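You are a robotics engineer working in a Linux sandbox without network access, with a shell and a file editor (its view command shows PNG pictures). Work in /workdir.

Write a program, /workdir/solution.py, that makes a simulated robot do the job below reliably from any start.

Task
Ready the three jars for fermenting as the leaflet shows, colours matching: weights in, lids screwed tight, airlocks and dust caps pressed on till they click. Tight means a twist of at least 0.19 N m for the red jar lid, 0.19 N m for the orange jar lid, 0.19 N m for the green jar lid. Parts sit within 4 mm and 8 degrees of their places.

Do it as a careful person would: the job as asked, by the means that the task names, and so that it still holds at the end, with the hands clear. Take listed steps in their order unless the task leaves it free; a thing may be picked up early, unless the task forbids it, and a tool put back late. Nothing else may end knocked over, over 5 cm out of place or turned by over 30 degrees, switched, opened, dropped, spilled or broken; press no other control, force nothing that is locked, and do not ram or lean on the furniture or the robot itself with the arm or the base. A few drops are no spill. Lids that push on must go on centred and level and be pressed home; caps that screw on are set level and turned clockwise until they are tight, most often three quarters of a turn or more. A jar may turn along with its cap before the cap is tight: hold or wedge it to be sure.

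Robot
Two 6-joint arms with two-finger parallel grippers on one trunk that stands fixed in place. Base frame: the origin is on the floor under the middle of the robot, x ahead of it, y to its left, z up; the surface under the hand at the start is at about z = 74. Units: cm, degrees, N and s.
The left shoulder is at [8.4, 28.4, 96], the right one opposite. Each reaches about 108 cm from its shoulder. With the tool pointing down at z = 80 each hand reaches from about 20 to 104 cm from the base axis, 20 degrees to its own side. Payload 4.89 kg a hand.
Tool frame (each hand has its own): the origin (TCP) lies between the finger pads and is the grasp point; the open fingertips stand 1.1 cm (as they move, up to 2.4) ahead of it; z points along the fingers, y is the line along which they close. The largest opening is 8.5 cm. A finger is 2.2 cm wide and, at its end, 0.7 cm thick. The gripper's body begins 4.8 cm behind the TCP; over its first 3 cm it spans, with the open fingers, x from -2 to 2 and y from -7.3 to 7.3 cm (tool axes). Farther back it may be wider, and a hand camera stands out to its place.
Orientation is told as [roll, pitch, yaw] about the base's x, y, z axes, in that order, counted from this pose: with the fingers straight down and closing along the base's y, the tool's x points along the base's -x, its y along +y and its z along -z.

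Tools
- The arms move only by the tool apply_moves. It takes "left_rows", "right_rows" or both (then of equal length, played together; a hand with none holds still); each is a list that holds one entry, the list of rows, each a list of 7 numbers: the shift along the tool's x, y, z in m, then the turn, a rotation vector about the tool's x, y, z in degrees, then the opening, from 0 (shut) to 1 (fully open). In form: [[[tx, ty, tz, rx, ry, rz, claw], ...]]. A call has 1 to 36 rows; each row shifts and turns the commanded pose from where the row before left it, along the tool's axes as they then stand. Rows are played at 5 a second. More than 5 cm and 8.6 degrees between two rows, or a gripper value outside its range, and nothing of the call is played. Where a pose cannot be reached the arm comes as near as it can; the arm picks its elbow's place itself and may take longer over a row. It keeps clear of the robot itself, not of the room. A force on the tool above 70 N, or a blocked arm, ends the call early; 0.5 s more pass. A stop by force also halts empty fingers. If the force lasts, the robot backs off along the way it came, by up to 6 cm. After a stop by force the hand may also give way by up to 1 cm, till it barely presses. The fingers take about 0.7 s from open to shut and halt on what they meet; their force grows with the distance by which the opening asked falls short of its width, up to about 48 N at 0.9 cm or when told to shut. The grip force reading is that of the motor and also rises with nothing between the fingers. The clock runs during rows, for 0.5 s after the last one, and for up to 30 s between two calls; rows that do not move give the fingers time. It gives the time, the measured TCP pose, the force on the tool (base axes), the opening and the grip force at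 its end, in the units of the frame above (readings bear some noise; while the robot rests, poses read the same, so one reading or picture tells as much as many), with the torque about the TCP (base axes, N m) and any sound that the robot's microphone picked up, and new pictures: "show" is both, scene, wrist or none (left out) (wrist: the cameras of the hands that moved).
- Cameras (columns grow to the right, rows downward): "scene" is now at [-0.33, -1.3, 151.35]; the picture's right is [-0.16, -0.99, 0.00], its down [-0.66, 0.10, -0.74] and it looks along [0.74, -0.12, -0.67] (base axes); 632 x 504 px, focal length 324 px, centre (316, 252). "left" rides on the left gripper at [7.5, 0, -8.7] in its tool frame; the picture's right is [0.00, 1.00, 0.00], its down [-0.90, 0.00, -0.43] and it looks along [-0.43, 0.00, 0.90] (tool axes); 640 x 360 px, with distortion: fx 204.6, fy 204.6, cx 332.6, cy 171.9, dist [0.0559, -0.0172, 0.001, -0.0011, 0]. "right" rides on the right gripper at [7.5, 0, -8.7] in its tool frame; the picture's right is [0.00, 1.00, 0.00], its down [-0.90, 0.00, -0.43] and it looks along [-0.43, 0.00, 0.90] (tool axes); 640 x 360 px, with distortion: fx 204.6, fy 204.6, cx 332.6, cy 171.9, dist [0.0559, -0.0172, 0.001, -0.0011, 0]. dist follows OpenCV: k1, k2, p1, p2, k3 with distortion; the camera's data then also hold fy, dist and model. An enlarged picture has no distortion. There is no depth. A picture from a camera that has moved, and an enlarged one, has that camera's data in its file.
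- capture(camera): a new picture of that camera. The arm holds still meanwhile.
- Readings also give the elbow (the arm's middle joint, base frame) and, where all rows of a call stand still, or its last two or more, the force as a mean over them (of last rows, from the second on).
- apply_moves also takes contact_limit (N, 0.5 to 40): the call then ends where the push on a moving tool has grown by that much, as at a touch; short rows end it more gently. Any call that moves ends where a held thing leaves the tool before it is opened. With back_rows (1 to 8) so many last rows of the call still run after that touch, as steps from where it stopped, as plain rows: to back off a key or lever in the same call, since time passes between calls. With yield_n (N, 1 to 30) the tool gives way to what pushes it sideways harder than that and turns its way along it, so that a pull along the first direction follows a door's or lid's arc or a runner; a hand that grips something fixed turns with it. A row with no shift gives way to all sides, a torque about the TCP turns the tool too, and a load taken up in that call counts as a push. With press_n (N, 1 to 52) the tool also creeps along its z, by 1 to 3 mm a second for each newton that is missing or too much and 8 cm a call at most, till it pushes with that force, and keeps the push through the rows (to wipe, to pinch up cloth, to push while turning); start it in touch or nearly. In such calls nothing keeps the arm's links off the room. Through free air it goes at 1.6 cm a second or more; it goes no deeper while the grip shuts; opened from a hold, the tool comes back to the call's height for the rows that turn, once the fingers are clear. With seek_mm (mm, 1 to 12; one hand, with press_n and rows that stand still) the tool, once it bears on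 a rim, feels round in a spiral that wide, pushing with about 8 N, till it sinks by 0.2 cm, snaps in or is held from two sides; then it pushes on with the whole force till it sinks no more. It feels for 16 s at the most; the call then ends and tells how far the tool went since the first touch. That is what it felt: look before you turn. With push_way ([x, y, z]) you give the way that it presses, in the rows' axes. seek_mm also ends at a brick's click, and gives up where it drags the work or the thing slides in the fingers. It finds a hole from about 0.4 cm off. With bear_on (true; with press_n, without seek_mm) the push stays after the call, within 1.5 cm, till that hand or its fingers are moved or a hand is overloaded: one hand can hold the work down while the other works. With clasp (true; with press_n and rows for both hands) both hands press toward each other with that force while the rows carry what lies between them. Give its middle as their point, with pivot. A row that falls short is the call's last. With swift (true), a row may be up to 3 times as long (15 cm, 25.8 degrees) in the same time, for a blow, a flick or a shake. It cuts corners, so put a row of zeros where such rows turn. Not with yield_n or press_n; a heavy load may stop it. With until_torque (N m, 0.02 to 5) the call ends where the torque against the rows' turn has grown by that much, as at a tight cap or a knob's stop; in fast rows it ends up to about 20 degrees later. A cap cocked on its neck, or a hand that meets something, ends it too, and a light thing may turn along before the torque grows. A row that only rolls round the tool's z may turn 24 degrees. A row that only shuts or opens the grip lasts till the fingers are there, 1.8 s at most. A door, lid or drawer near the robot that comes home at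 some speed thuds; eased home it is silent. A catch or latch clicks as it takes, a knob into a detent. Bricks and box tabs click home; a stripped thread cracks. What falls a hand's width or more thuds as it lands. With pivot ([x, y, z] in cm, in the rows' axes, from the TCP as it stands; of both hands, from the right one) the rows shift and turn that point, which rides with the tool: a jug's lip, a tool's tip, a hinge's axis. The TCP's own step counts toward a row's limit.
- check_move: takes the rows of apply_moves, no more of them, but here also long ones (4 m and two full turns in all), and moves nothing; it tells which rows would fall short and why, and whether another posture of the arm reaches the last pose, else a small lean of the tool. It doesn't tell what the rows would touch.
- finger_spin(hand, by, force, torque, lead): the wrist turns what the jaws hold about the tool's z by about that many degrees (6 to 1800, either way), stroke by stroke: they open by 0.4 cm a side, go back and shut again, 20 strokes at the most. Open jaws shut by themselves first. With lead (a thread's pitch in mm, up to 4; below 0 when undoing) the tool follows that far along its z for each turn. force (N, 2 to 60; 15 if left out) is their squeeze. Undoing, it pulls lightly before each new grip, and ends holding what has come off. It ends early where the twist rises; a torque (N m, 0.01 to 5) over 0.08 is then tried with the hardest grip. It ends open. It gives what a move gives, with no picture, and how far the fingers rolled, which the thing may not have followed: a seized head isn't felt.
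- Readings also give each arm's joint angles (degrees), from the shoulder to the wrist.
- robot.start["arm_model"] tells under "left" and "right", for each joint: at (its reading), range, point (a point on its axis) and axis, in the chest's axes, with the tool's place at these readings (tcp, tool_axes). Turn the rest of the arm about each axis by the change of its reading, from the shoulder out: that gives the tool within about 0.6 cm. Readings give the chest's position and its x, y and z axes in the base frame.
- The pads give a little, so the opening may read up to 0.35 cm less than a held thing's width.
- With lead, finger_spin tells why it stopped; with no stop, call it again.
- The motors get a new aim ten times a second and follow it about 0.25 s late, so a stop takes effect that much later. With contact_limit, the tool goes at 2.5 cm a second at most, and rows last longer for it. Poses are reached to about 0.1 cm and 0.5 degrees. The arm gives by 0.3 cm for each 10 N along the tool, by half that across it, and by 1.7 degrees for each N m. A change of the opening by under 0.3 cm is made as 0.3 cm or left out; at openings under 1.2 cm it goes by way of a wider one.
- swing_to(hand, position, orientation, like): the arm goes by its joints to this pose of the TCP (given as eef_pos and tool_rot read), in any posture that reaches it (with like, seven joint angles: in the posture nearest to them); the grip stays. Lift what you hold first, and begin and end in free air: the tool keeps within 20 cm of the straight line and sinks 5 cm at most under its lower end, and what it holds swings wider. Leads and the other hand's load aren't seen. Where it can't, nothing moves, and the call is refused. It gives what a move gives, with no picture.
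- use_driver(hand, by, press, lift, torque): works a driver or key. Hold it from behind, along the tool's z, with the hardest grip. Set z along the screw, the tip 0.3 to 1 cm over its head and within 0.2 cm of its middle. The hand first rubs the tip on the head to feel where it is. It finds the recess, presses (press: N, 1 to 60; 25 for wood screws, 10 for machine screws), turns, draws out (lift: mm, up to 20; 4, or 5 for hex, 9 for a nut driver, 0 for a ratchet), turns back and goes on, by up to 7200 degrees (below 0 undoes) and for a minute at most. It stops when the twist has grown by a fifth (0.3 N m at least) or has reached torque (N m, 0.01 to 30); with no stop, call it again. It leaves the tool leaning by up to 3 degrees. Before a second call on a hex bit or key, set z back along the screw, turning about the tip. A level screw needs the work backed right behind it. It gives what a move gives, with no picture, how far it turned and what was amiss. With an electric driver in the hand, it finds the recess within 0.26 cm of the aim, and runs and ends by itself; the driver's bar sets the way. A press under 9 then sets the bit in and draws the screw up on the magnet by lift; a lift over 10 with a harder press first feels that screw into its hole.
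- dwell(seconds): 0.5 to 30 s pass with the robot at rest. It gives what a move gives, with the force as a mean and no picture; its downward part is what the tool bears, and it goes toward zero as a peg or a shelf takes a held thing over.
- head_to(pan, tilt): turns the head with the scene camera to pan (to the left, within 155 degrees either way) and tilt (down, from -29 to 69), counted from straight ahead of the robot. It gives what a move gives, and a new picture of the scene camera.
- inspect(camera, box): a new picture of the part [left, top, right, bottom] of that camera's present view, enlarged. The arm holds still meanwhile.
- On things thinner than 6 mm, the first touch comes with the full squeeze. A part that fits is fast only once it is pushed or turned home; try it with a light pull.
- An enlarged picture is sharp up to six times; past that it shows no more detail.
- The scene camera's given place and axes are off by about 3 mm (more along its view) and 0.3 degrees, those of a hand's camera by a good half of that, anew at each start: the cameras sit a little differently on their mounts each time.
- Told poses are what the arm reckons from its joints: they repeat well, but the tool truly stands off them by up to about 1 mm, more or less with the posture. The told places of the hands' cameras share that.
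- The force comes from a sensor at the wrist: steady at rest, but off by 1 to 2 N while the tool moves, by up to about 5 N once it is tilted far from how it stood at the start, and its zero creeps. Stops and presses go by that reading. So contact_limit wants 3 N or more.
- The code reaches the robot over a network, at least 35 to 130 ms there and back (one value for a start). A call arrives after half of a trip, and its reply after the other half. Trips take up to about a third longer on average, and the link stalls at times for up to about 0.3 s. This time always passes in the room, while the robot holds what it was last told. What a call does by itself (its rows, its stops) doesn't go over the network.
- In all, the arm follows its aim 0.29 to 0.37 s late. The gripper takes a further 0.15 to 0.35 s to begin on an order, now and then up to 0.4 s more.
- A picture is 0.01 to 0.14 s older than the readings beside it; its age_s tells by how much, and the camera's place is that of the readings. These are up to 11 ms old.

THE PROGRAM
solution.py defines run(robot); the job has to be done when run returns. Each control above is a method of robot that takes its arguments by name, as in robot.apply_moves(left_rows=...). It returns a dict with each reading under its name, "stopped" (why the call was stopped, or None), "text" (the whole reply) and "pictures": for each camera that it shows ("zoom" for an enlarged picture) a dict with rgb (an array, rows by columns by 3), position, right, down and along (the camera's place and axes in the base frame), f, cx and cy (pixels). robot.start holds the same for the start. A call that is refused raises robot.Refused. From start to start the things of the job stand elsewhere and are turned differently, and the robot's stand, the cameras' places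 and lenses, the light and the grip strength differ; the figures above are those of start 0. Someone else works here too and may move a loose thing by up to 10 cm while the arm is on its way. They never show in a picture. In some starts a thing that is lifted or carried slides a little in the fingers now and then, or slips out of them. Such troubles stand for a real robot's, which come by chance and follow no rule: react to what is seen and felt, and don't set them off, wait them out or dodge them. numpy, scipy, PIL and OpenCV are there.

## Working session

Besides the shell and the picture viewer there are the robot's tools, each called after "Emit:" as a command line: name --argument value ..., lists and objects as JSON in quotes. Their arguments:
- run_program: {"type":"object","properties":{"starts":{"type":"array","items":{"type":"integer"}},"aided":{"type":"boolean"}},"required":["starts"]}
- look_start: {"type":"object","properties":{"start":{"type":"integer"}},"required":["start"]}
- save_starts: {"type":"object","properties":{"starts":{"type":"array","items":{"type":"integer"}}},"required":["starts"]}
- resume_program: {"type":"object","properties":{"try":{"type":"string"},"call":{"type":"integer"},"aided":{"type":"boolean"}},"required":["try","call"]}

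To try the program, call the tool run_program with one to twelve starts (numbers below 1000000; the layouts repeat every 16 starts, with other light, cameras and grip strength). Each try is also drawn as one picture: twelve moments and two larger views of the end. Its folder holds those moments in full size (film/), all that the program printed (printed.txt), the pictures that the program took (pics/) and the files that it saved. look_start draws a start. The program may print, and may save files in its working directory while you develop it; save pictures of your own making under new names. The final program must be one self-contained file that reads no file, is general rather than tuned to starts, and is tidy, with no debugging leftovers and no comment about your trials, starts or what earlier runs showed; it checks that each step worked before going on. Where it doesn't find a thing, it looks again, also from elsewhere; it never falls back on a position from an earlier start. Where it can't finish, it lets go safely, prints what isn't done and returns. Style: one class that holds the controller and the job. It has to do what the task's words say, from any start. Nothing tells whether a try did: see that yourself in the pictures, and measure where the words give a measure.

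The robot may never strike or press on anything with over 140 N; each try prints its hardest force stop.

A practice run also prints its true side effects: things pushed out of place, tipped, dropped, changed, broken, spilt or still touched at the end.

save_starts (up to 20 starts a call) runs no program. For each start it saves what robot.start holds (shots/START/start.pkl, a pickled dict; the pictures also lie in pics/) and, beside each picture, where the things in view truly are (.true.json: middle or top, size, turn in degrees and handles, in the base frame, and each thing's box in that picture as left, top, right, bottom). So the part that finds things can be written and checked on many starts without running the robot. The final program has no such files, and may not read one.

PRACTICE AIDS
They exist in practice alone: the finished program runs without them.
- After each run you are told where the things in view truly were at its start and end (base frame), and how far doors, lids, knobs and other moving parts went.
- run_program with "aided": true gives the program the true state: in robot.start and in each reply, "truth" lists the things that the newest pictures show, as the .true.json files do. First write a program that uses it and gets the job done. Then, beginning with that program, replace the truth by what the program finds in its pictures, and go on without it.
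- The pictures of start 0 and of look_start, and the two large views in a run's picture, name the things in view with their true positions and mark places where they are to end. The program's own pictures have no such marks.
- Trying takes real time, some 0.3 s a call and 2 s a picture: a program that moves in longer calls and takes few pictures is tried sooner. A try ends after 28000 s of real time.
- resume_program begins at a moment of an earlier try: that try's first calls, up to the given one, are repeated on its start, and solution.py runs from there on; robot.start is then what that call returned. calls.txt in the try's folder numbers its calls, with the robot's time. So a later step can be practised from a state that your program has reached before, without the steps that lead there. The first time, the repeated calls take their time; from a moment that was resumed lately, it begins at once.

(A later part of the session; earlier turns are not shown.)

```bash
cd /workdir && ls runs | tail -30; cat lg.sh; ls runs/024_start80; grep -n "roll\|press" runs/024_start80/log.txt | cut -c1-260 | head -50
```

```text
022_start68
022_start69
022_start70
022_start72
022_start73
022_start74
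022_start75
022_start76
022_start77
022_start78
023_start10
023_start13
023_start2
024_start69
024_start79
024_start80
024_start81
024_start82
024_start83
024_start84
024_start85
024_start86
024_start87
024_start88
024_start89
025_start10
025_start4
025_start67
025_start73
025_start78
# lg.sh run 'sed range'
sed -n "$2" runs/$1/log.txt | sed 's/stopped in row/SR/; s/the torque grew by the amount asked.*/TQ/; s/ (right hand)//; s/ (left hand)//; s/TOUCH.*/TOUCH/; s/  */ /g; s/\[ /[/g; s/ \]/]/g; s/, / /g' | sed "s/'//g; s/contact_limit/cl/" | cut -c1-${3:-190}
calls.txt
film
film.png
fits.pkl
log.txt
pics
printed.txt
solution.py
223:  #149 t294.0 roll r n8 [  71.53  -10.59   89.43 -178.8    -0.  ] F [0.3, -0.6, -0.1] M [0.09, 0.05, 0.01] w 7.15 0.0  
226:  #152 t303.2 roll r n19 [  71.57  -10.62   86.04 -113.6     0.1 ] F [-2.4, -1.2, 11.0] M [0.01, 0.08, 0.06] w 5.76 36.8 {'press_n': 12, 'until_torque': 0.12} 
228:  #154 t308.8 roll r n13 [  71.54  -10.6    85.5  -179.1    -0.2 ] F [-0.3, -0.2, 0.2] M [0.04, -0.03, 0.02] w 7.15 0.1  
231:  #157 t315.7 roll r n19 [ 71.6  -10.56  86.24  45.5    0.2 ] F [-1.0, -0.3, 1.4] M [0.03, -0.04, -0.04] w 5.81 36.3 {'press_n': 12, 'until_torque': 0.12} stopped in row 10 (right hand): the torque grew by the amount asked; the commanded pose is now the me
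232:  #158 t321.2 roll r n19 [ 71.75 -10.43  86.14  26.1    0.8 ] F [-0.6, -0.1, 1.0] M [-0.02, -0.01, -0.03] w 5.81 36.7 {'press_n': 23, 'until_torque': 0.31000000000000005} stopped in row 12 (right hand): the torque grew by the amount asked; the commanded po
233:  #159 t322.6 roll r n9 [ 71.8  -10.4   86.13  22.2    1.  ] F [-1.0, -0.8, 2.1] M [-0.01, -0.06, -0.04] w 5.81 36.0 {'press_n': 23, 'until_torque': 0.30000000000000004} stopped in row 4 (right hand): the torque grew by the amount asked; the commanded pose
261:  #178 t353.1 roll r n8 [  79.95   -9.62   89.31 -180.1     0.1 ] F [0.1, -0.1, 0.4] M [0.02, 0.01, 0.03] w 7.28 0.1  
264:  #181 t363.3 roll r n19 [  79.97   -9.65   86.05 -115.1    -0.  ] F [-2.2, -0.7, 11.4] M [0.0, 0.16, 0.04] w 5.81 36.9 {'press_n': 12, 'until_torque': 0.12} 
266:  #183 t368.9 roll r n13 [  79.96   -9.67   85.41 -179.8    -0.1 ] F [0.2, -0.5, 0.4] M [0.08, 0.03, 0.02] w 7.15 0.1  
269:  #186 t375.5 roll r n19 [80.   -9.54 86.24 22.2   0.2 ] F [0.9, -0.3, 0.8] M [0.07, 0.04, -0.03] w 5.72 36.3 {'press_n': 12, 'until_torque': 0.12} stopped in row 11 (right hand): the torque grew by the amount asked; the commanded pose is now the measured 
270:  #187 t379.6 roll r n19 [80.11 -9.52 86.24  8.4   0.6 ] F [-1.5, -0.9, 3.3] M [-0.05, 0.0, -0.05] w 5.72 36.2 {'press_n': 23, 'until_torque': 0.30000000000000004} stopped in row 10 (right hand): the torque grew by the amount asked; the commanded pose is n
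271:  #188 t381.0 roll r n9 [80.16 -9.48 86.23  4.3   0.8 ] F [-1.8, -0.7, 3.2] M [0.02, 0.04, -0.02] w 5.72 36.4 {'press_n': 23, 'until_torque': 0.32} stopped in row 4 (right hand): the torque grew by the amount asked; the commanded pose is now the measured o
299:  #207 t413.7 roll r n14 [  88.57   -8.81   89.4  -180.7     0.1 ] F [0.2, -0.5, -0.2] M [0.09, 0.03, -0.01] w 7.13 0.0  
302:  #210 t422.8 roll r n19 [  88.54   -8.76   86.04 -115.7    -0.  ] F [-0.6, -0.4, 12.1] M [0.02, 0.31, 0.07] w 5.76 36.9 {'press_n': 12, 'until_torque': 0.12} 
304:  #212 t428.6 roll r n13 [  88.54   -8.74   85.44 -180.6    -0.  ] F [0.3, 0.1, -0.1] M [0.01, 0.05, 0.0] w 7.15 0.0  
307:  #215 t436.1 roll r n19 [88.59 -8.84 86.21 43.9  -0.1 ] F [1.2, -0.5, 0.9] M [0.03, 0.09, -0.04] w 5.76 36.7 {'press_n': 12, 'until_torque': 0.12} stopped in row 10 (right hand): the torque grew by the amount asked; the commanded pose is now the measured 
308:  #216 t441.2 roll r n19 [88.67 -8.74 86.03 23.1   0.6 ] F [0.6, -0.2, 2.4] M [-0.04, 0.06, -0.05] w 5.68 34.0 {'press_n': 23, 'until_torque': 0.31000000000000005} stopped in row 13 (right hand): the torque grew by the amount asked; the commanded pose is n
309:  #217 t442.9 roll r n9 [88.73 -8.65 86.02 18.1   0.8 ] F [-2.4, -0.2, 2.8] M [0.01, 0.07, -0.03] w 5.68 34.3 {'press_n': 23, 'until_torque': 0.32} stopped in row 4 (right hand): the torque grew by the amount asked; the commanded pose is now the measured o
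332:  #232 t470.6 press r n4 [87.67 -8.67 90.62 -0.03 45.6 ] F [0.5, -2.2, 11.4] M [0.22, 0.07, 0.27] w 3.19 37.0 {'press_n': 12} 
333:  #233 t472.1 press r n4 [87.67 -8.66 90.61 -0.03 45.8 ] F [1.1, -2.9, 16.4] M [0.23, 0.1, 0.3] w 3.19 36.8 {'press_n': 17} 
334:  #234 t473.6 press r n4 [87.67 -8.67 90.6  -0.06 46.1 ] F [1.0, -2.7, 21.4] M [0.24, -0.01, 0.3] w 3.19 37.0 {'press_n': 22} 
335:  #235 t475.1 press r n4 [87.64 -8.69 90.57 -0.04 46.5 ] F [0.7, -2.1, 27.6] M [0.31, -0.09, 0.3] w 3.19 36.6 {'press_n': 27} 
336:  #236 t476.4 press r n3 [87.7  -8.67 90.65 -0.03 45.3 ] F [1.4, -2.7, 3.8] M [0.31, 0.04, 0.33] w 3.19 37.6 {'press_n': 3} 
343:  #242 t488.3 press r n4 [88.16 -8.62 94.35 -0.14 10.9 ] F [-1.6, -0.9, 27.3] M [0.12, 0.28, 0.02] w 2.2 12.9 {'press_n': 30} 
344:  #243 t491.6 press r n4 [88.23 -8.65 94.03 -0.14 11.1 ] F [-0.8, -1.6, 34.7] M [0.15, 0.14, 0.01] w 3.67 10.2 {'press_n': 40} heard: snap
345:  #244 t492.9 press r n3 [88.19 -8.68 94.35 -0.16 10.3 ] F [0.2, -0.8, 9.0] M [0.06, 0.15, 0.02] w 1.96 5.2 {'press_n': 3} 
367:  #258 t517.3 press r n4 [ 79.16 -10.39  89.98  44.83  75.5 ] F [0.1, -2.7, 8.8] M [0.45, -0.32, 0.41] w 3.17 37.2 {'press_n': 12} 
368:  #259 t518.8 press r n4 [ 79.12 -10.39  89.94  44.87  76.01] F [-0.3, -3.0, 16.3] M [0.52, -0.45, 0.37] w 3.17 37.0 {'press_n': 17} 
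369:  #260 t520.3 press r n4 [ 79.11 -10.37  89.86  44.85  75.91] F [-1.0, -3.5, 24.8] M [0.44, -0.13, 0.29] w 3.17 36.6 {'press_n': 22} heard: snap
370:  #261 t521.6 press r n3 [ 79.15 -10.36  89.89  44.82  75.4 ] F [0.4, -3.0, 4.8] M [0.41, -0.32, 0.38] w 3.17 37.2 {'press_n': 3} 
393:  #276 t549.6 press r n4 [ 70.33 -10.46  89.97  -0.12  75.5 ] F [1.9, -2.6, 7.3] M [0.19, -0.05, 0.57] w 3.17 36.2 {'press_n': 12} 
394:  #277 t551.0 press r n4 [ 70.32 -10.46  89.92  -0.13  76.  ] F [1.6, -2.8, 17.4] M [0.18, -0.19, 0.57] w 3.17 36.4 {'press_n': 17} 
395:  #278 t552.5 press r n4 [ 70.29 -10.47  89.89  -0.14  76.3 ] F [1.5, -2.4, 21.6] M [0.19, -0.28, 0.52] w 3.17 36.3 {'press_n': 22} 
396:  #279 t554.0 press r n4 [ 70.28 -10.45  89.83  -0.14  76.1 ] F [0.8, -3.2, 28.1] M [0.1, 0.19, 0.58] w 3.17 36.6 {'press_n': 27} heard: snap
397:  #280 t555.3 press r n3 [ 70.33 -10.44  89.87  -0.02  75.3 ] F [1.8, -2.1, 3.3] M [0.22, -0.03, 0.52] w 3.17 36.5 {'press_n': 3} 
420:  #295 t581.5 press r n4 [80.04 -9.42 93.61 -0.3   0.1 ] F [-0.3, 0.2, 17.6] M [-0.05, 0.14, 0.03] w 3.85 36.9 {'press_n': 17} 
421:  #296 t583.0 press r n4 [80.04 -9.44 93.52 -0.3   0.1 ] F [-1.4, -0.4, 20.7] M [-0.12, 0.15, 0.03] w 3.85 36.5 {'press_n': 22} heard: snap
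422:  #297 t584.2 press r n3 [80.02 -9.43 93.54 -0.3  -0.1 ] F [0.1, 0.4, 3.4] M [-0.03, -0.05, 0.01] w 3.85 35.7 {'press_n': 3} 
445:  #312 t608.4 press r n4 [88.2  -8.65 93.63  0.13 17.9 ] F [-2.0, -1.2, 14.9] M [0.05, 0.22, 0.03] w 3.87 36.9 {'press_n': 17} heard: snap
446:  #313 t609.7 press r n3 [88.19 -8.65 93.64  0.13 17.8 ] F [0.3, -1.0, 3.9] M [0.14, 0.06, 0.07] w 3.87 37.0 {'press_n': 3} 
470:  #329 t640.4 press l n4 [ 70.86 -10.41  93.74  -0.05  31.2 ] F [-0.7, -1.2, 16.1] M [0.25, -0.1, 0.12] w 3.87 36.6 {'press_n': 17} 
471:  #330 t641.8 press l n4 [ 70.86 -10.43  93.63  -0.05  31.4 ] F [-1.9, -1.3, 21.3] M [0.36, -0.1, 0.18] w 3.87 36.9 {'press_n': 22} heard: snap
472:  #331 t643.1 press l n3 [ 70.86 -10.38  93.66  -0.05  30.7 ] F [0.5, -1.4, 5.3] M [0.12, -0.03, 0.1] w 3.87 37.0 {'press_n': 3} 
```

```bash
cd /workdir && cat src/d_move.py
```

```text
    # ---------------------------------------------------------------- moving

    def frame(self, hand):
        """The measured place and axes of a tool."""
        rot = Rotation.from_euler("xyz", self.state[hand + "_tool_rot"], degrees=True).as_matrix()
        return np.array(self.state[hand + "_eef_pos"], float), rot @ DOWNWARD

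    def pose(self, hand):
        pos, rot = self.frame(hand)
        return np.array([*pos, heading(rot[:, 1]) - 90, np.degrees(np.arctan2(-rot[2, 0], -rot[2, 2]))])

    def width(self, hand):
        return self.state[hand + "_width"]

    def held(self):
        """The held part, in the base frame."""
        return in_base(self.load, *self.frame(self.load.hand))

    def play(self, hand, rows, **options):
        """Plays rows of shifts and turns; gives why they were stopped, if they were."""
        rows = [[*map(float, row), self.opening[hand] / 8.5] for row in rows]
        for first in range(0, len(rows), 36):
            reply = self.robot.apply_moves(**{hand + "_rows": [rows[first:first + 36]]}, **options)
            self.state.update(reply)
            self.clicked |= bool(re.search(r"heard:.*(snap|click)", reply["text"]))
            if reply["stopped"]:
                return reply["stopped"]
        return None

    def follow(self, hand, poses, **options):
        """Moves through the poses, a row each; gives why it was stopped, if it was."""
        pos, rot = self.frame(hand)
        rows = []
        for pose, axes in zip(poses, frames(np.array(poses))):
            rows.append([*(pose[:3] - pos) @ rot / 100,
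                         *Rotation.from_matrix(rot.T @ axes).as_rotvec(degrees=True)])
            pos, rot = pose[:3], axes
        stopped = self.play(hand, rows, **options)
        if self.load and ("left the tool" in (stopped or "") or self.width(hand) < self.load.width - 0.6):
            self.play(hand, np.zeros((5, 6)))
            if self.width(hand) < 0.7:
                part, self.load = self.load.part, None
                part.last_seen, part.tumbled = self.frame(hand)[0], True
                raise RuntimeError(f"the {part.name} slipped out of the fingers")
        return stopped

    def glide(self, hand, goal, step=1.5, **options):
        """Moves straight to a pose close by; gives why it was stopped, if it was."""
        start = self.pose(hand)
        start[3] = goal[3] + wrap(start[3] - goal[3])
        count = int(max(length(goal[:3] - start[:3]) / step, length(goal[3:] - start[3:]) / 6)) + 1
        return self.follow(hand, np.linspace(start, goal, count + 1)[1:], **options)

    def rise(self, hand, height):
        """Goes straight up, as far as asked or as the arm reaches."""
        poses = moved(np.tile(self.pose(hand), (8, 1)), np.linspace(height, 0, 8)[:, None] * UP)
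        self.glide(hand, poses[np.argmax(arm(hand, poses)[0] > -0.3)], 1.2)

    def grip(self, hand, opening):
        self.opening[hand] = float(min(opening, 8.5))
        self.play(hand, np.zeros((4, 6)))

    def travel(self, hand, goal, opening=None):
        """Moves to a pose on a free way, with the other arm out of it."""
        other = next(name for name in SIDES if name != hand)
        if goal is not PARKED[hand]:
            self.park(other)
        if opening is not None:
            self.opening[hand] = float(opening)
        for _ in range(3):
            path = self.route(hand, goal, max(self.width(hand), self.opening[hand]), self.load)
            poses = []
            for start, end in zip(path, path[1:]):
                count = max(length(end[:3] - start[:3]) / 4, length(end[3:] - start[3:]) / 8)
                steps = np.cumsum([0.3, 0.6, *np.ones(max(0, int(count - 0.9))), 0.6, 0.3, 0.1])
                poses += [start + (end - start) * step / steps[-1] for step in steps]
            if self.follow(hand, poses):
                break
            pos, rot = self.frame(hand)
            if length(pos - goal[:3]) < 0.7 and np.abs(rot - frames(goal)).max() < 0.04:
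                return
        raise RuntimeError(f"the {hand} arm didn't get where it should")

    def park(self, hand):
        """Takes an empty hand off the table and out of the scene camera's view."""
        if length(self.frame(hand)[0] - PARKED[hand][:3]) > 3:
            self.travel(hand, PARKED[hand])

    def roll_room(self, hand):
        """How far the last joint can still turn the tool clockwise."""
        return 168 - SIDES[hand] * self.state[hand + "_joint angles"][6]

    def roll(self, hand, degrees, step, **options):
        """Turns the upright tool clockwise; tells whether a rising torque stopped it."""
        count = int(abs(degrees) / step) + 1
        stopped = self.play(hand, [[0, 0, 0, 0, 0, degrees / count]] * count, **options)
        return "torque" in (stopped or "")

    def press(self, hand, force, rows):
        """Presses straight down with a force for some rows."""
        down = -self.frame(hand)[1][2]
        return self.play(hand, np.zeros((rows, 6)), press_n=force, push_way=down.tolist())
```

```bash
cd /workdir && cat src/a_base.py
```

```text
"""Readies three jars for fermenting: jars into the holder, weights, lids, airlocks, dust caps.

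Units are cm, degrees and newtons, in the base frame. A tool pose is [x, y, z, yaw, tilt]: the
fingers always close along a level line, and a positive tilt puts the hand camera underneath.
"""
import re
from contextlib import suppress
from functools import cache
from itertools import product
from types import SimpleNamespace as Record

import cv2
import numpy as np
from scipy.ndimage import gaussian_filter1d, maximum_filter1d
from scipy.sparse.csgraph import dijkstra
from scipy.spatial.transform import Rotation

TABLE = 74.0
X, Y, UP = np.eye(3)
DOWNWARD = np.diag([-1.0, 1.0, -1.0])
SIDES = {"left": -1, "right": 1}
COLOURS = ("red", "orange", "green")
STAGES = ("jar", "weight", "lid", "airlock", "cap")
ARM_BASE = np.array([6.0, 42.0, 96.02])
UPPER_ARM, FOREARM, WRIST_ASIDE, WRIST_LINK, TOOL_LENGTH = 42.5, 39.2, 13.4, 10.0, 24.21
ELBOW, FINGER = np.array([13.0, 42.0, 13.0]), 2.2
CAMERA_PLACE, CAMERA_SIGHT = np.array([7.5, 0, -8.7]), np.array([-0.43, 0, 0.903])
CAMERA_AXES = np.transpose([Y, np.cross(CAMERA_SIGHT, Y), CAMERA_SIGHT])
PAD_EDGES = [((0.94, 4.53, -2.3), (0.94, 4.53, 0.3)), ((0.94, 5.06, -2.3), (0.94, 5.06, -0.1)),
             ((0.94, 4.53, -2.48), (0.94, 5.06, -2.48)), ((0.94, 4.53, 1.01), (0.94, 5.06, 1.01)),
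             ((-1.06, 4.26, -2.3), (-1.06, 4.26, 0.2))]
PARKED = {"left": np.array([48.0, 54, 108, 0, 0]), "right": np.array([48.0, -58, 108, 0, 0])}
YAWS = np.arange(-180.0, 180, 15)
TILTS = np.arange(-60.0, 61, 15)

# The parts are round. layers: (low, high, radius there, radius there, paint), from the foot up;
# hollow: height and radius of the recess underneath; rims: (height, radius) of the sharp edges;
# grips: for each lean of the axis at which the part can rest, the grip's height and width, and
# how far the fingertips reach past it; seat: height of the mounted part's foot over the table;
# entry: how far it goes into or onto the part below; tilts: the least, best and greatest tilt of
# the tool for mounting it.
SHAPES = {
    "jar": Record(
        layers=[(0.3, 8.5, 2.75, 2.75, "glass"), (9.1, 10.5, 2.48, 2.48, "glass"),
                (0.4, 7.6, 2.38, 2.38, "colour")],
        rims=[(10.5, 2.48), (10.5, 2.24), (7.6, 2.26)],
        radius=2.75, height=10.5, hollow=(0, 0), seat=0.8, entry=2.0, tilts=(-65, 0, 65),
        grips={0: (7.5, 5.5, 1.1), 90: (6.0, 5.5, 1.1)}),
    "weight": Record(
        layers=[(0.0, 0.7, 2.05, 2.05, "colour"), (0.7, 2.2, 0.7, 0.7, "colour")],
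        rims=[(0.1, 2.05), (0.7, 2.05), (2.17, 0.6)],
        radius=2.05, height=2.2, hollow=(0, 0), seat=8.4, entry=2.9, tilts=(-4, 0, 4),
        grips={0: (1.9, 1.4, 0.4), 134: (0.6, 4.1, 0.4)}),
    "lid": Record(
        layers=[(0.0, 1.6, 2.9, 2.9, "colour"), (1.6, 1.9, 0.94, 0.94, "black")],
        rims=[(0.04, 2.89), (1.6, 2.89), (1.6, 0.94), (1.87, 0.94), (0.0, 2.53), (1.3, 2.53)],
        radius=2.9, height=1.9, hollow=(1.3, 2.53), seat=10.05, entry=1.25, tilts=(-50, 0, 50),
        grips={0: (1.0, 5.76, 0.65), 90: (1.15, 5.76, 0.6), 180: (0.7, 5.76, 0.8)}),
    "airlock": Record(
        layers=[(3.0, 6.9, 1.6, 1.6, "glass"), (3.0, 5.55, 0.8, 0.8, "pale"),
                (0.0, 0.9, 0.4, 0.4, "colour"), (0.9, 1.8, 0.89, 0.89, "colour"),
                (1.8, 2.6, 0.89, 1.59, "colour"), (2.6, 3.0, 1.59, 1.59, "colour")],
        rims=[(0.04, 0.34), (0.9, 0.89), (2.6, 1.59), (3.0, 1.6), (6.9, 1.59)],
        radius=1.6, height=6.9, hollow=(0, 0), seat=11.0, entry=0.95, tilts=(25, 45, 95),
        grips={0: (4.6, 3.18, 1.1), 90: (4.6, 3.18, 1.1)}),
    "cap": Record(
        layers=[(0.0, 1.4, 1.95, 1.95, "colour")],
        rims=[(0.06, 1.95), (1.36, 1.92), (0.0, 1.68), (1.0, 1.68)],
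        radius=1.95, height=1.4, hollow=(1.0, 1.68), seat=16.9, entry=1.0, tilts=(-50, 0, 50),
        grips={0: (0.9, 3.9, 0.6), 90: (1.05, 3.9, 0.55), 180: (0.6, 3.9, 0.7)}),
}
HOLDER = np.array([26.0, 8.4, 2.8])
RACK = np.array([19.0, 5.0, 1.55])
RACK_HOLES = np.array([(x, 0, 0.65) for x in (-6.8, 0, 6.8)])
POCKETS = {"red": -8.5, "orange": 0.0, "green": 8.5}
POCKET_RADIUS, WEB = 2.88, 3.1
TIGHT = 0.28  # N m: the 0.19 that is asked for, with a margin for the sensor's noise

# Hues as (log red/green, log blue/green), once the picture is balanced on the table top.
TABLE_RGB = np.array([72.0, 95.0, 128.0])
HUES = [("table", -0.28, 0.30), ("glass", -0.13, 0.13), ("white", -0.02, 0.0),
        ("wood", 0.26, -0.38), ("red", 1.15, 0.03), ("red", 0.75, 0.25),
        ("orange", 0.52, -0.72), ("orange", 0.62, -0.5), ("green", -0.8, -0.56),
        ("green", -0.4, -0.62), ("pale red", 0.28, 0.09), ("pale orange", 0.2, -0.13),
        ("pale green", -0.35, -0.1)]
TINTS = [name for name, _, _ in HUES] + ["black", "known"]


def turn(axis, degrees):
    """Rotation matrix, or a stack of them, about an axis."""
    return Rotation.from_rotvec(np.multiply.outer(degrees, axis), degrees=True).as_matrix()


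def wrap(degrees):
    return (degrees + 180) % 360 - 180


def length(vectors):
    return np.sqrt(np.square(vectors).sum(-1))


def heading(vector):
    return np.degrees(np.arctan2(vector[1], vector[0]))


def copy_of(thing, **changes):
    return Record(**{**vars(thing), **changes})


def circle(height, radius, count=48):
    """Points and tangents of a circle round the z axis."""
    angles = np.linspace(0, 2 * np.pi, count, endpoint=False)
    spokes = np.stack([np.cos(angles), np.sin(angles), 0 * angles], -1)
    return radius * spokes + height * UP, np.cross(UP, spokes)


def line(start, end, count):
    """Points and tangents of a straight edge, without its very ends."""
    points = np.linspace(start, end, count + 2)[1:-1]
    return points, np.tile((end - start) / length(end - start), (count, 1))


def corners(thing):
    """The corners of a box-shaped thing, the lower four first."""
    ring = [(-0.5, -0.5), (0.5, -0.5), (0.5, 0.5), (-0.5, 0.5)]
    unit = np.array([(x, y, z) for z in (0, 1) for x, y in ring])
    return thing.pos + (unit * thing.size) @ thing.rot.T


def middle(thing):
    height = SHAPES[thing.kind].height if thing.kind in SHAPES else thing.size[2]
    return thing.pos + thing.rot[:, 2] * height / 2


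def extents(thing):
    """Half the size of the box along the base's axes that encloses a thing."""
    if thing.kind not in SHAPES:
        return np.abs(thing.rot) @ thing.size / 2
    shape, axis = SHAPES[thing.kind], np.minimum(np.abs(thing.rot[:, 2]), 1)
    return axis * shape.height / 2 + np.sqrt(1 - axis ** 2) * shape.radius


def distance(thing, points):
    """Signed distance from points to the cylinder or box that encloses a thing."""
    local = (points - middle(thing)) @ thing.rot
    if thing.kind in SHAPES:
        shape = SHAPES[thing.kind]
        over = [np.hypot(local[..., 0], local[..., 1]) - shape.radius,
                np.abs(local[..., 2]) - shape.height / 2]
    else:
        over = [np.abs(local[..., i]) - thing.size[i] / 2 for i in range(3)]
    outside = np.sqrt(sum(np.maximum(part, 0) ** 2 for part in over))
    return outside + np.minimum(np.maximum.reduce(over), 0)


def opaque_at(thing, points):
    """Which points lie inside the thing's opaque matter."""
    if thing.kind not in SHAPES:
        return distance(thing, points) < -0.02
    shape, local = SHAPES[thing.kind], (points - thing.pos) @ thing.rot
    radius, height = np.hypot(local[..., 0], local[..., 1]), local[..., 2]
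    inside = np.any([radius < np.interp(height, (low, high), (below, above), 0, 0) - 0.04
                     for low, high, below, above, paint in shape.layers if paint != "glass"], 0)
    solid = (height > shape.hollow[0]) | (radius > shape.hollow[1])
    return inside & solid & (height < shape.height - 0.05)


def outline(thing, eye):
    """Points and tangents of a thing's edges and of its contour as seen from the eye."""
    if thing.kind in SHAPES:
        shape = SHAPES[thing.kind]
        seen_from = (eye - thing.pos) @ thing.rot
        edges = [circle(height, radius, int(20 * radius) + 8) for height, radius in shape.rims]
        for low, high, below, above, _ in shape.layers:
            level = below + (above - below) * (seen_from[2] - low) / (high - low)
            if abs(level) < length(seen_from[:2]):
                half = np.degrees(np.arccos(level / length(seen_from[:2])))
                for spoke in turn(UP, heading(seen_from) + np.array([-half, half])) @ X:
                    edges.append(line(below * spoke + low * UP, above * spoke + high * UP,
                                      min(2 + int(3 * (high - low)), 14)))
    else:
        box = corners(copy_of(thing, pos=0, rot=np.eye(3)))
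        edges = [line(box[level + i], box[level + (i + 1) % 4], int(thing.size[i % 2] * (1 + level / 4)))
                 for level in (0, 4) for i in range(4)]
        if thing.kind == "holder":
            points, tangents = circle(thing.size[2], POCKET_RADIUS)
            edges += [(points + offset * X, tangents) for offset in POCKETS.values()]
    points, tangents = (np.concatenate(column) for column in zip(*edges))
    return thing.pos + points @ thing.rot.T, tangents @ thing.rot.T


def project(view, points):
    """Pixel places of points in an undistorted picture."""
    local = (points - view.eye) @ view.axes
    return view.centre + view.focal * local[..., :2] / np.maximum(local[..., 2:], 0.5)


def lift(view, pixels, height):
    """Where the rays through pixels meet a level plane."""
    flat = (np.asarray(pixels, float) - view.centre) / view.focal
    rays = flat @ view.axes[:, :2].T + view.axes[:, 2]
    return view.eye + rays * (height - view.eye[2]) / np.minimum(rays[..., 2:], -0.02)


def disc(radius):
    return cv2.getStructuringElement(cv2.MORPH_ELLIPSE, (2 * radius + 1,) * 2)


def fill(image, pixels, value):
    """Paints the convex hull of the pixels."""
    hull = cv2.convexHull(np.round(16 * np.clip(pixels, -9999, 9999)).astype(np.int32))
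    cv2.fillConvexPoly(image, hull, value, shift=4)


def hulls(thing):
    """(paint, points) for each convex piece of a thing, in drawing order."""
    if thing.kind not in SHAPES:
        return [("colour", corners(thing))]
    return [(paint, thing.pos + np.concatenate([circle(low, below, 24)[0],
                                                circle(high, above, 24)[0]]) @ thing.rot.T)
            for low, high, below, above, paint in SHAPES[thing.kind].layers]


def surface(*things):
    """Points that span the things."""
    return np.concatenate([points for thing in things for _, points in hulls(thing)])


def resting(thing, place, yaw, lean):
    """The part as it rests on the table with its middle over a place."""
    shape = SHAPES[thing.kind]
    rot = turn(UP, yaw) @ turn(Y, lean)
    rested = copy_of(thing, pos=np.append(place[:2], 0) - rot[:, 2] * shape.height / 2, rot=rot)
    rested.pos[2] = TABLE + (rested.pos[2] - surface(rested)[:, 2].min() if lean else 0)
    return rested


def tip_reach(width):
    """How far the fingertips stand ahead of the TCP at an opening."""
    return np.sqrt(5.75 ** 2 - (width / 2 - 0.57) ** 2) - 3.3


def frames(poses):
    """The tool's axes at a pose, or at each of many."""
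    return turn(UP, poses[..., 3]) @ turn(Y, -poses[..., 4]) @ DOWNWARD


def moved(poses, shift):
    """Poses shifted without turning."""
    shift = np.asarray(shift, float)
    return poses + np.concatenate([shift, 0 * shift[..., :2]], -1)


def arm(hand, poses):
    """For each pose: the reach to spare (below 0 if the arm can't take the pose), the yaw counted
    within the last joint's range, and balls (x, y, z, radius) that enclose wrist and forearm."""
    side, rot = SIDES[hand], frames(poses)
    base = ARM_BASE * (1, -side, 1)
    wrist = poses[:, :3] - TOOL_LENGTH * rot[..., 2] - base
    span = np.maximum(length(wrist[:, :2]), WRIST_ASIDE)
    swing = heading(wrist.T) - side * np.degrees(np.arcsin(WRIST_ASIDE / span))
    ahead, across = turn(UP, swing) @ X, turn(UP, swing) @ Y
    link = np.cross(rot[..., 2], across)
    bend = length(link)
    link /= bend[:, None] + 1e-9
    end = wrist - WRIST_LINK * link - side * WRIST_ASIDE * across
    spare = UPPER_ARM + FOREARM - length(end)
    cosine = (length(end) ** 2 + UPPER_ARM ** 2 - FOREARM ** 2) / (2 * UPPER_ARM * length(end))
    rise = np.arctan2(end[:, 2], (end * ahead).sum(1)) + np.arccos(np.clip(cosine, -1, 1))
    elbow = UPPER_ARM * (np.cos(rise)[:, None] * ahead + np.sin(rise)[:, None] * UP)
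    rolled_out = (rot[..., 0] * link).sum(1) > np.cos(np.radians(7))
    folded_back = side * (rot[..., 2] * across).sum(1) < -0.81
    spare[rolled_out | folded_back | (bend < 0.4) | (span < 36)] = -1
    joint = wrist - WRIST_LINK * link
    centres = [wrist, joint, (joint + end) / 2, *(end + (elbow - end) * t for t in (0, 0.2, 0.4, 0.6))]
    balls = np.insert(np.stack(centres, 1) + base, 3, 6.0, axis=2)
    return spare - 0.4, swing + wrap(poses[:, 3] - swing), balls


def gripper_balls(width):
    """Balls (x, y, z, radius) that enclose the gripper and its camera, in the tool's axes."""
    half, tip = width / 2, tip_reach(width)
    side = [(x, half + 0.33, tip - 0.33, 0.33) for x in (-0.4, 0.4)]
    side += [(x, half + 0.33, tip - back, 0.33) for x in (-0.8, 0.8) for back in (0.75, 1.5, 2.3, 3.2)]
    side += [(x, half + 0.85, tip - back, 0.48) for x in (-0.35, 0.35) for back in (1.1, 2, 2.9, 3.7)]
    links = [*np.linspace((half + 2.2, tip - 5.1), (6.1, -6.6 - 0.28 * width), 4),
             *np.linspace((half + 1.1, tip - 4.4), (1.5, -7), 3)]
    side += [(x, y, z, 1.0) for x in (-1, 1) for y, z in links]
    side += [(0, 1.5, -6.8, 2), (0, 4.2, -9.3, 2.2), (7.7, 0.7, -9.5, 1.5), (8.4, 0.7, -10.7, 1.5)]
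    body = [(0, 0, z, 4.1) for z in (-11, -14, -17, -20)] + [(-3.8, 0, -10, 2.5), (5.8, 0, -12, 1.6)]
    return np.array(side + [(x, -y, z, radius) for x, y, z, radius in side] + body)


def load_balls(load):
    """Points all over a held part, as balls without size, in the tool's axes."""
    points = [circle(height, np.interp(height, (low, high), (below, above)), 12)[0]
              for low, high, below, above, _ in SHAPES[load.kind].layers
              for height in np.linspace(low, high, 2 + int((high - low) / 2))]
    return np.insert(load.pos + np.concatenate(points) @ load.rot.T, 3, 0, axis=1)


def clearance(hand, poses, width, load, obstacles, low=0.0):
    """For each pose, how far arm, gripper and load keep from the obstacles (up to 3 cm).

    It is below 0 also for a pose out of reach, or where anything is less than low over the table.
    """
    spare, _, links = arm(hand, poses)
    gaps = np.where(spare < 0, -1.0, 3.0)
    valid = np.flatnonzero(spare >= 0)
    if not len(valid):
        return gaps
    balls = gripper_balls(width)
    if load is not None:
        balls = np.concatenate([balls, load_balls(load)])
    centres = poses[valid, None, :3] + balls[:, :3] @ np.swapaxes(frames(poses[valid]), 1, 2)
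    centres = np.concatenate([centres, links[valid, :, :3]], 1)
    radii = np.concatenate([balls[:, 3], links[0, :, 3]])
    x, y, bottoms = centres[..., 0].copy(), centres[..., 1].copy(), centres[..., 2] - radii
    gaps[valid] = np.minimum(3, bottoms[:, radii > 0.5].min(1) - TABLE)
    gaps[valid[bottoms.min(1) < TABLE + np.broadcast_to(low, len(poses))[valid] - 0.05]] = -1
    for thing in obstacles:
        centre, extent = middle(thing), extents(thing) + 3
        rows, columns = np.nonzero((bottoms < centre[2] + extent[2])
                                   & (np.abs(x - centre[0]) < extent[0] + radii)
                                   & (np.abs(y - centre[1]) < extent[1] + radii))
        if len(rows):
            np.minimum.at(gaps, valid[rows], distance(thing, centres[rows, columns]) - radii[columns])
    return gaps


def in_tool(thing, pos, rot):
    """A thing's pose in the axes of a tool."""
    return copy_of(thing, pos=(thing.pos - pos) @ rot, rot=rot.T @ thing.rot)


def in_base(load, pos, rot):
    """A held thing's pose in the base frame."""
    return copy_of(load, pos=pos + rot @ load.pos, rot=rot @ load.rot)


def attitude(load):
    """The tilt of the tool at which a held part stands upright."""
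    return np.degrees(np.arctan2(-load.rot[0, 2], -load.rot[2, 2]))


def lean_of(thing):
    """0 for a part that stands, 90 for one on its side, more for one that is upside down."""
    lean = np.degrees(np.arccos(np.clip(thing.rot[2, 2], -1, 1)))
    return min(SHAPES[thing.kind].grips, key=lambda rest: abs(rest - lean))


def grip_on(part):
    """Height and width of the grip on a resting part, and how far the fingertips reach past."""
    return SHAPES[part.kind].grips[lean_of(part)]


def setting_down(load):
    """The tool's tilt and the part's lean for putting a held part down: an airlock on its side,
    the others upright if that can be, else so that they tip upright or can be taken afresh."""
    upright = attitude(load)
    if abs(load.rot[1, 2]) > 0.8:
        return 0, 90
    if load.kind != "airlock" and -67 < upright < (67 if load.kind == "jar" else 52):
        return upright, 0
    lean = 90 if load.kind in ("airlock", "jar") or abs(upright) > 110 else abs(upright) - 45
    return upright - np.copysign(lean, upright), lean


def kindred(colour):
    """The tints in which a colour can show under glare or in shade, the palest last."""
    return ("orange", "wood", "pale orange") if colour in ("orange", "wood") else (colour, "pale " + colour)


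def gains(colour):
    """How much each tint of a pixel speaks for each paint of a thing of this colour."""
    kin, pale = dict.fromkeys(kindred(colour), 0.5), kindred(colour)[-1]
    votes = {
        "around": (0, {colour: -1.2}),
        "glass": (0, {"glass": 0.5, "white": 0.5, pale: 0.5, colour: -0.5}),
        "pale": (0, {"table": -1, "glass": 0.3, "white": 0.5, pale: 1, colour: -0.5}),
        "black": (0.5, {"known": 0, "black": 1, colour: -1}),
        "colour": (-0.5, {"table": -1, "white": 0, "black": 0, "known": 0, **kin, colour: 1}),
    }
    return {paint: np.float32([table.get(tint, other) for tint in TINTS])
            for paint, (other, table) in votes.items()}


def match_paints(view, tints, thing, roam):
    """Slides a thing's painted silhouette over the tints by up to roam pixels.

    Gives the best gain, the gain of a perfect match (both in cm2) and the thing moved there.
    """
    pieces = [(paint, project(view, points)) for paint, points in hulls(thing)]
    scale = view.focal / max((middle(thing) - view.eye) @ view.axes[:, 2], 3)
    cell = 0.15 if thing.kind in SHAPES else 0.3
    step, border, spare = scale * cell, round(0.6 / cell), int(roam / (scale * cell)) + 2
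    pixels = np.concatenate([piece for _, piece in pieces])
    origin = pixels.min(0) - step * border
    size = np.minimum(np.ptp(pixels, axis=0) / step, 300).astype(int) + 2 * border + 1
    votes = gains(thing.colour)
    stencil = np.zeros(size[::-1], np.uint8)
    for paint, piece in pieces:
        fill(stencil, (piece - origin) / step, list(votes).index(paint) + 1)
    stencil[(cv2.dilate(stencil, disc(border)) > 0) & (stencil == 0)] = 1
    window = cv2.warpAffine(tints, np.column_stack([step * np.eye(2), origin - step * spare]),
                            (size + 2 * spare).tolist(), borderValue=TINTS.index("known"),
                            flags=cv2.INTER_NEAREST | cv2.WARP_INVERSE_MAP)
    total = sum(cv2.matchTemplate(vote[window], np.float32(stencil == number), cv2.TM_CCORR)
                for number, vote in enumerate(votes.values(), 1) if (stencil == number).any())
    _, gain, _, best = cv2.minMaxLoc(total)
    centre = middle(thing)
    found = lift(view, project(view, centre) + step * (np.array(best) - spare), centre[2])
    return gain * cell ** 2, (stencil > 2).sum() * cell ** 2, copy_of(thing, pos=thing.pos + found - centre)


def match_edges(view, points, tangents, motions, done):
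    """Finds the blend of small motions that lays a model's edges on those of the picture.

    Each motion has the size that is to be expected of it, and done tells how much of it has been
    made before. Gives the blend and the share of the points that then lie on an edge.
    """
    pixels = project(view, points)
    along = project(view, points + 0.01 * tangents) - pixels
    normals = along[:, ::-1] * (1, -1) / (length(along)[:, None] + 1e-9)
    slopes = 100 * np.stack([((project(view, points + 0.01 * motion) - pixels) * normals).sum(-1)
                             for motion in motions], -1)
    sharp = max(0.8, 0.03 * view.focal / np.mean((points - view.eye) @ view.axes[:, 2]))
    reach = int(np.clip(3 * length(slopes).max(), 10, 120))
    offsets = np.arange(-2 * reach, 2 * reach + 1) / 2
    probes = np.float32(pixels[:, None] + offsets[:, None] * normals[:, None])
    profile = cv2.remap(view.shades, probes, None, cv2.INTER_CUBIC, borderMode=cv2.BORDER_REPLICATE)
    contrast = length(np.gradient(gaussian_filter1d(profile, 1.5, axis=1), 0.5, axis=1))
    edges = (contrast == maximum_filter1d(contrast, 7, axis=1)) * contrast ** 2 / (contrast ** 2 + 9)
    blend = np.zeros(len(motions))
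    if not done.any():
        chance = np.random.default_rng(0)
        nearness = gaussian_filter1d(edges, 3 * sharp, axis=1) * 7.5 * sharp
        trials = chance.normal(size=(5000, len(motions))) * np.linspace(0, 1.6, 5000)[:, None]
        for _ in range(4):
            columns = np.clip(np.rint(2 * (trials @ slopes.T + reach)).astype(int), 0, 4 * reach)
            merit = nearness[np.arange(len(points)), columns].mean(1) - 0.01 * length(trials) ** 2
            best = trials[np.argsort(-merit)[:60]]
            a, b, c = chance.choice(best, (3, 1500))
            trials = np.concatenate([best, a + (b - c) * chance.normal(size=(1500, 1))])
        blend = best[0]
    for spread in sharp * np.array([2, 2, 1.5, 1.5, 1, 1, 1, 1]):
        pull = edges * np.exp(-0.5 * ((offsets - (slopes @ blend)[:, None]) / spread) ** 2)
        share = pull / (pull.sum(1, keepdims=True) + 0.2) * 40 / (len(points) * sharp ** 2)
        blend = np.linalg.solve(slopes.T * share.sum(1) @ slopes + np.eye(len(motions)),
                                slopes.T @ (share @ offsets) - done)
    close = np.abs(offsets - (slopes @ blend)[:, None]) < 1.5 * sharp
    return blend, (edges * close).max(1).mean()
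```

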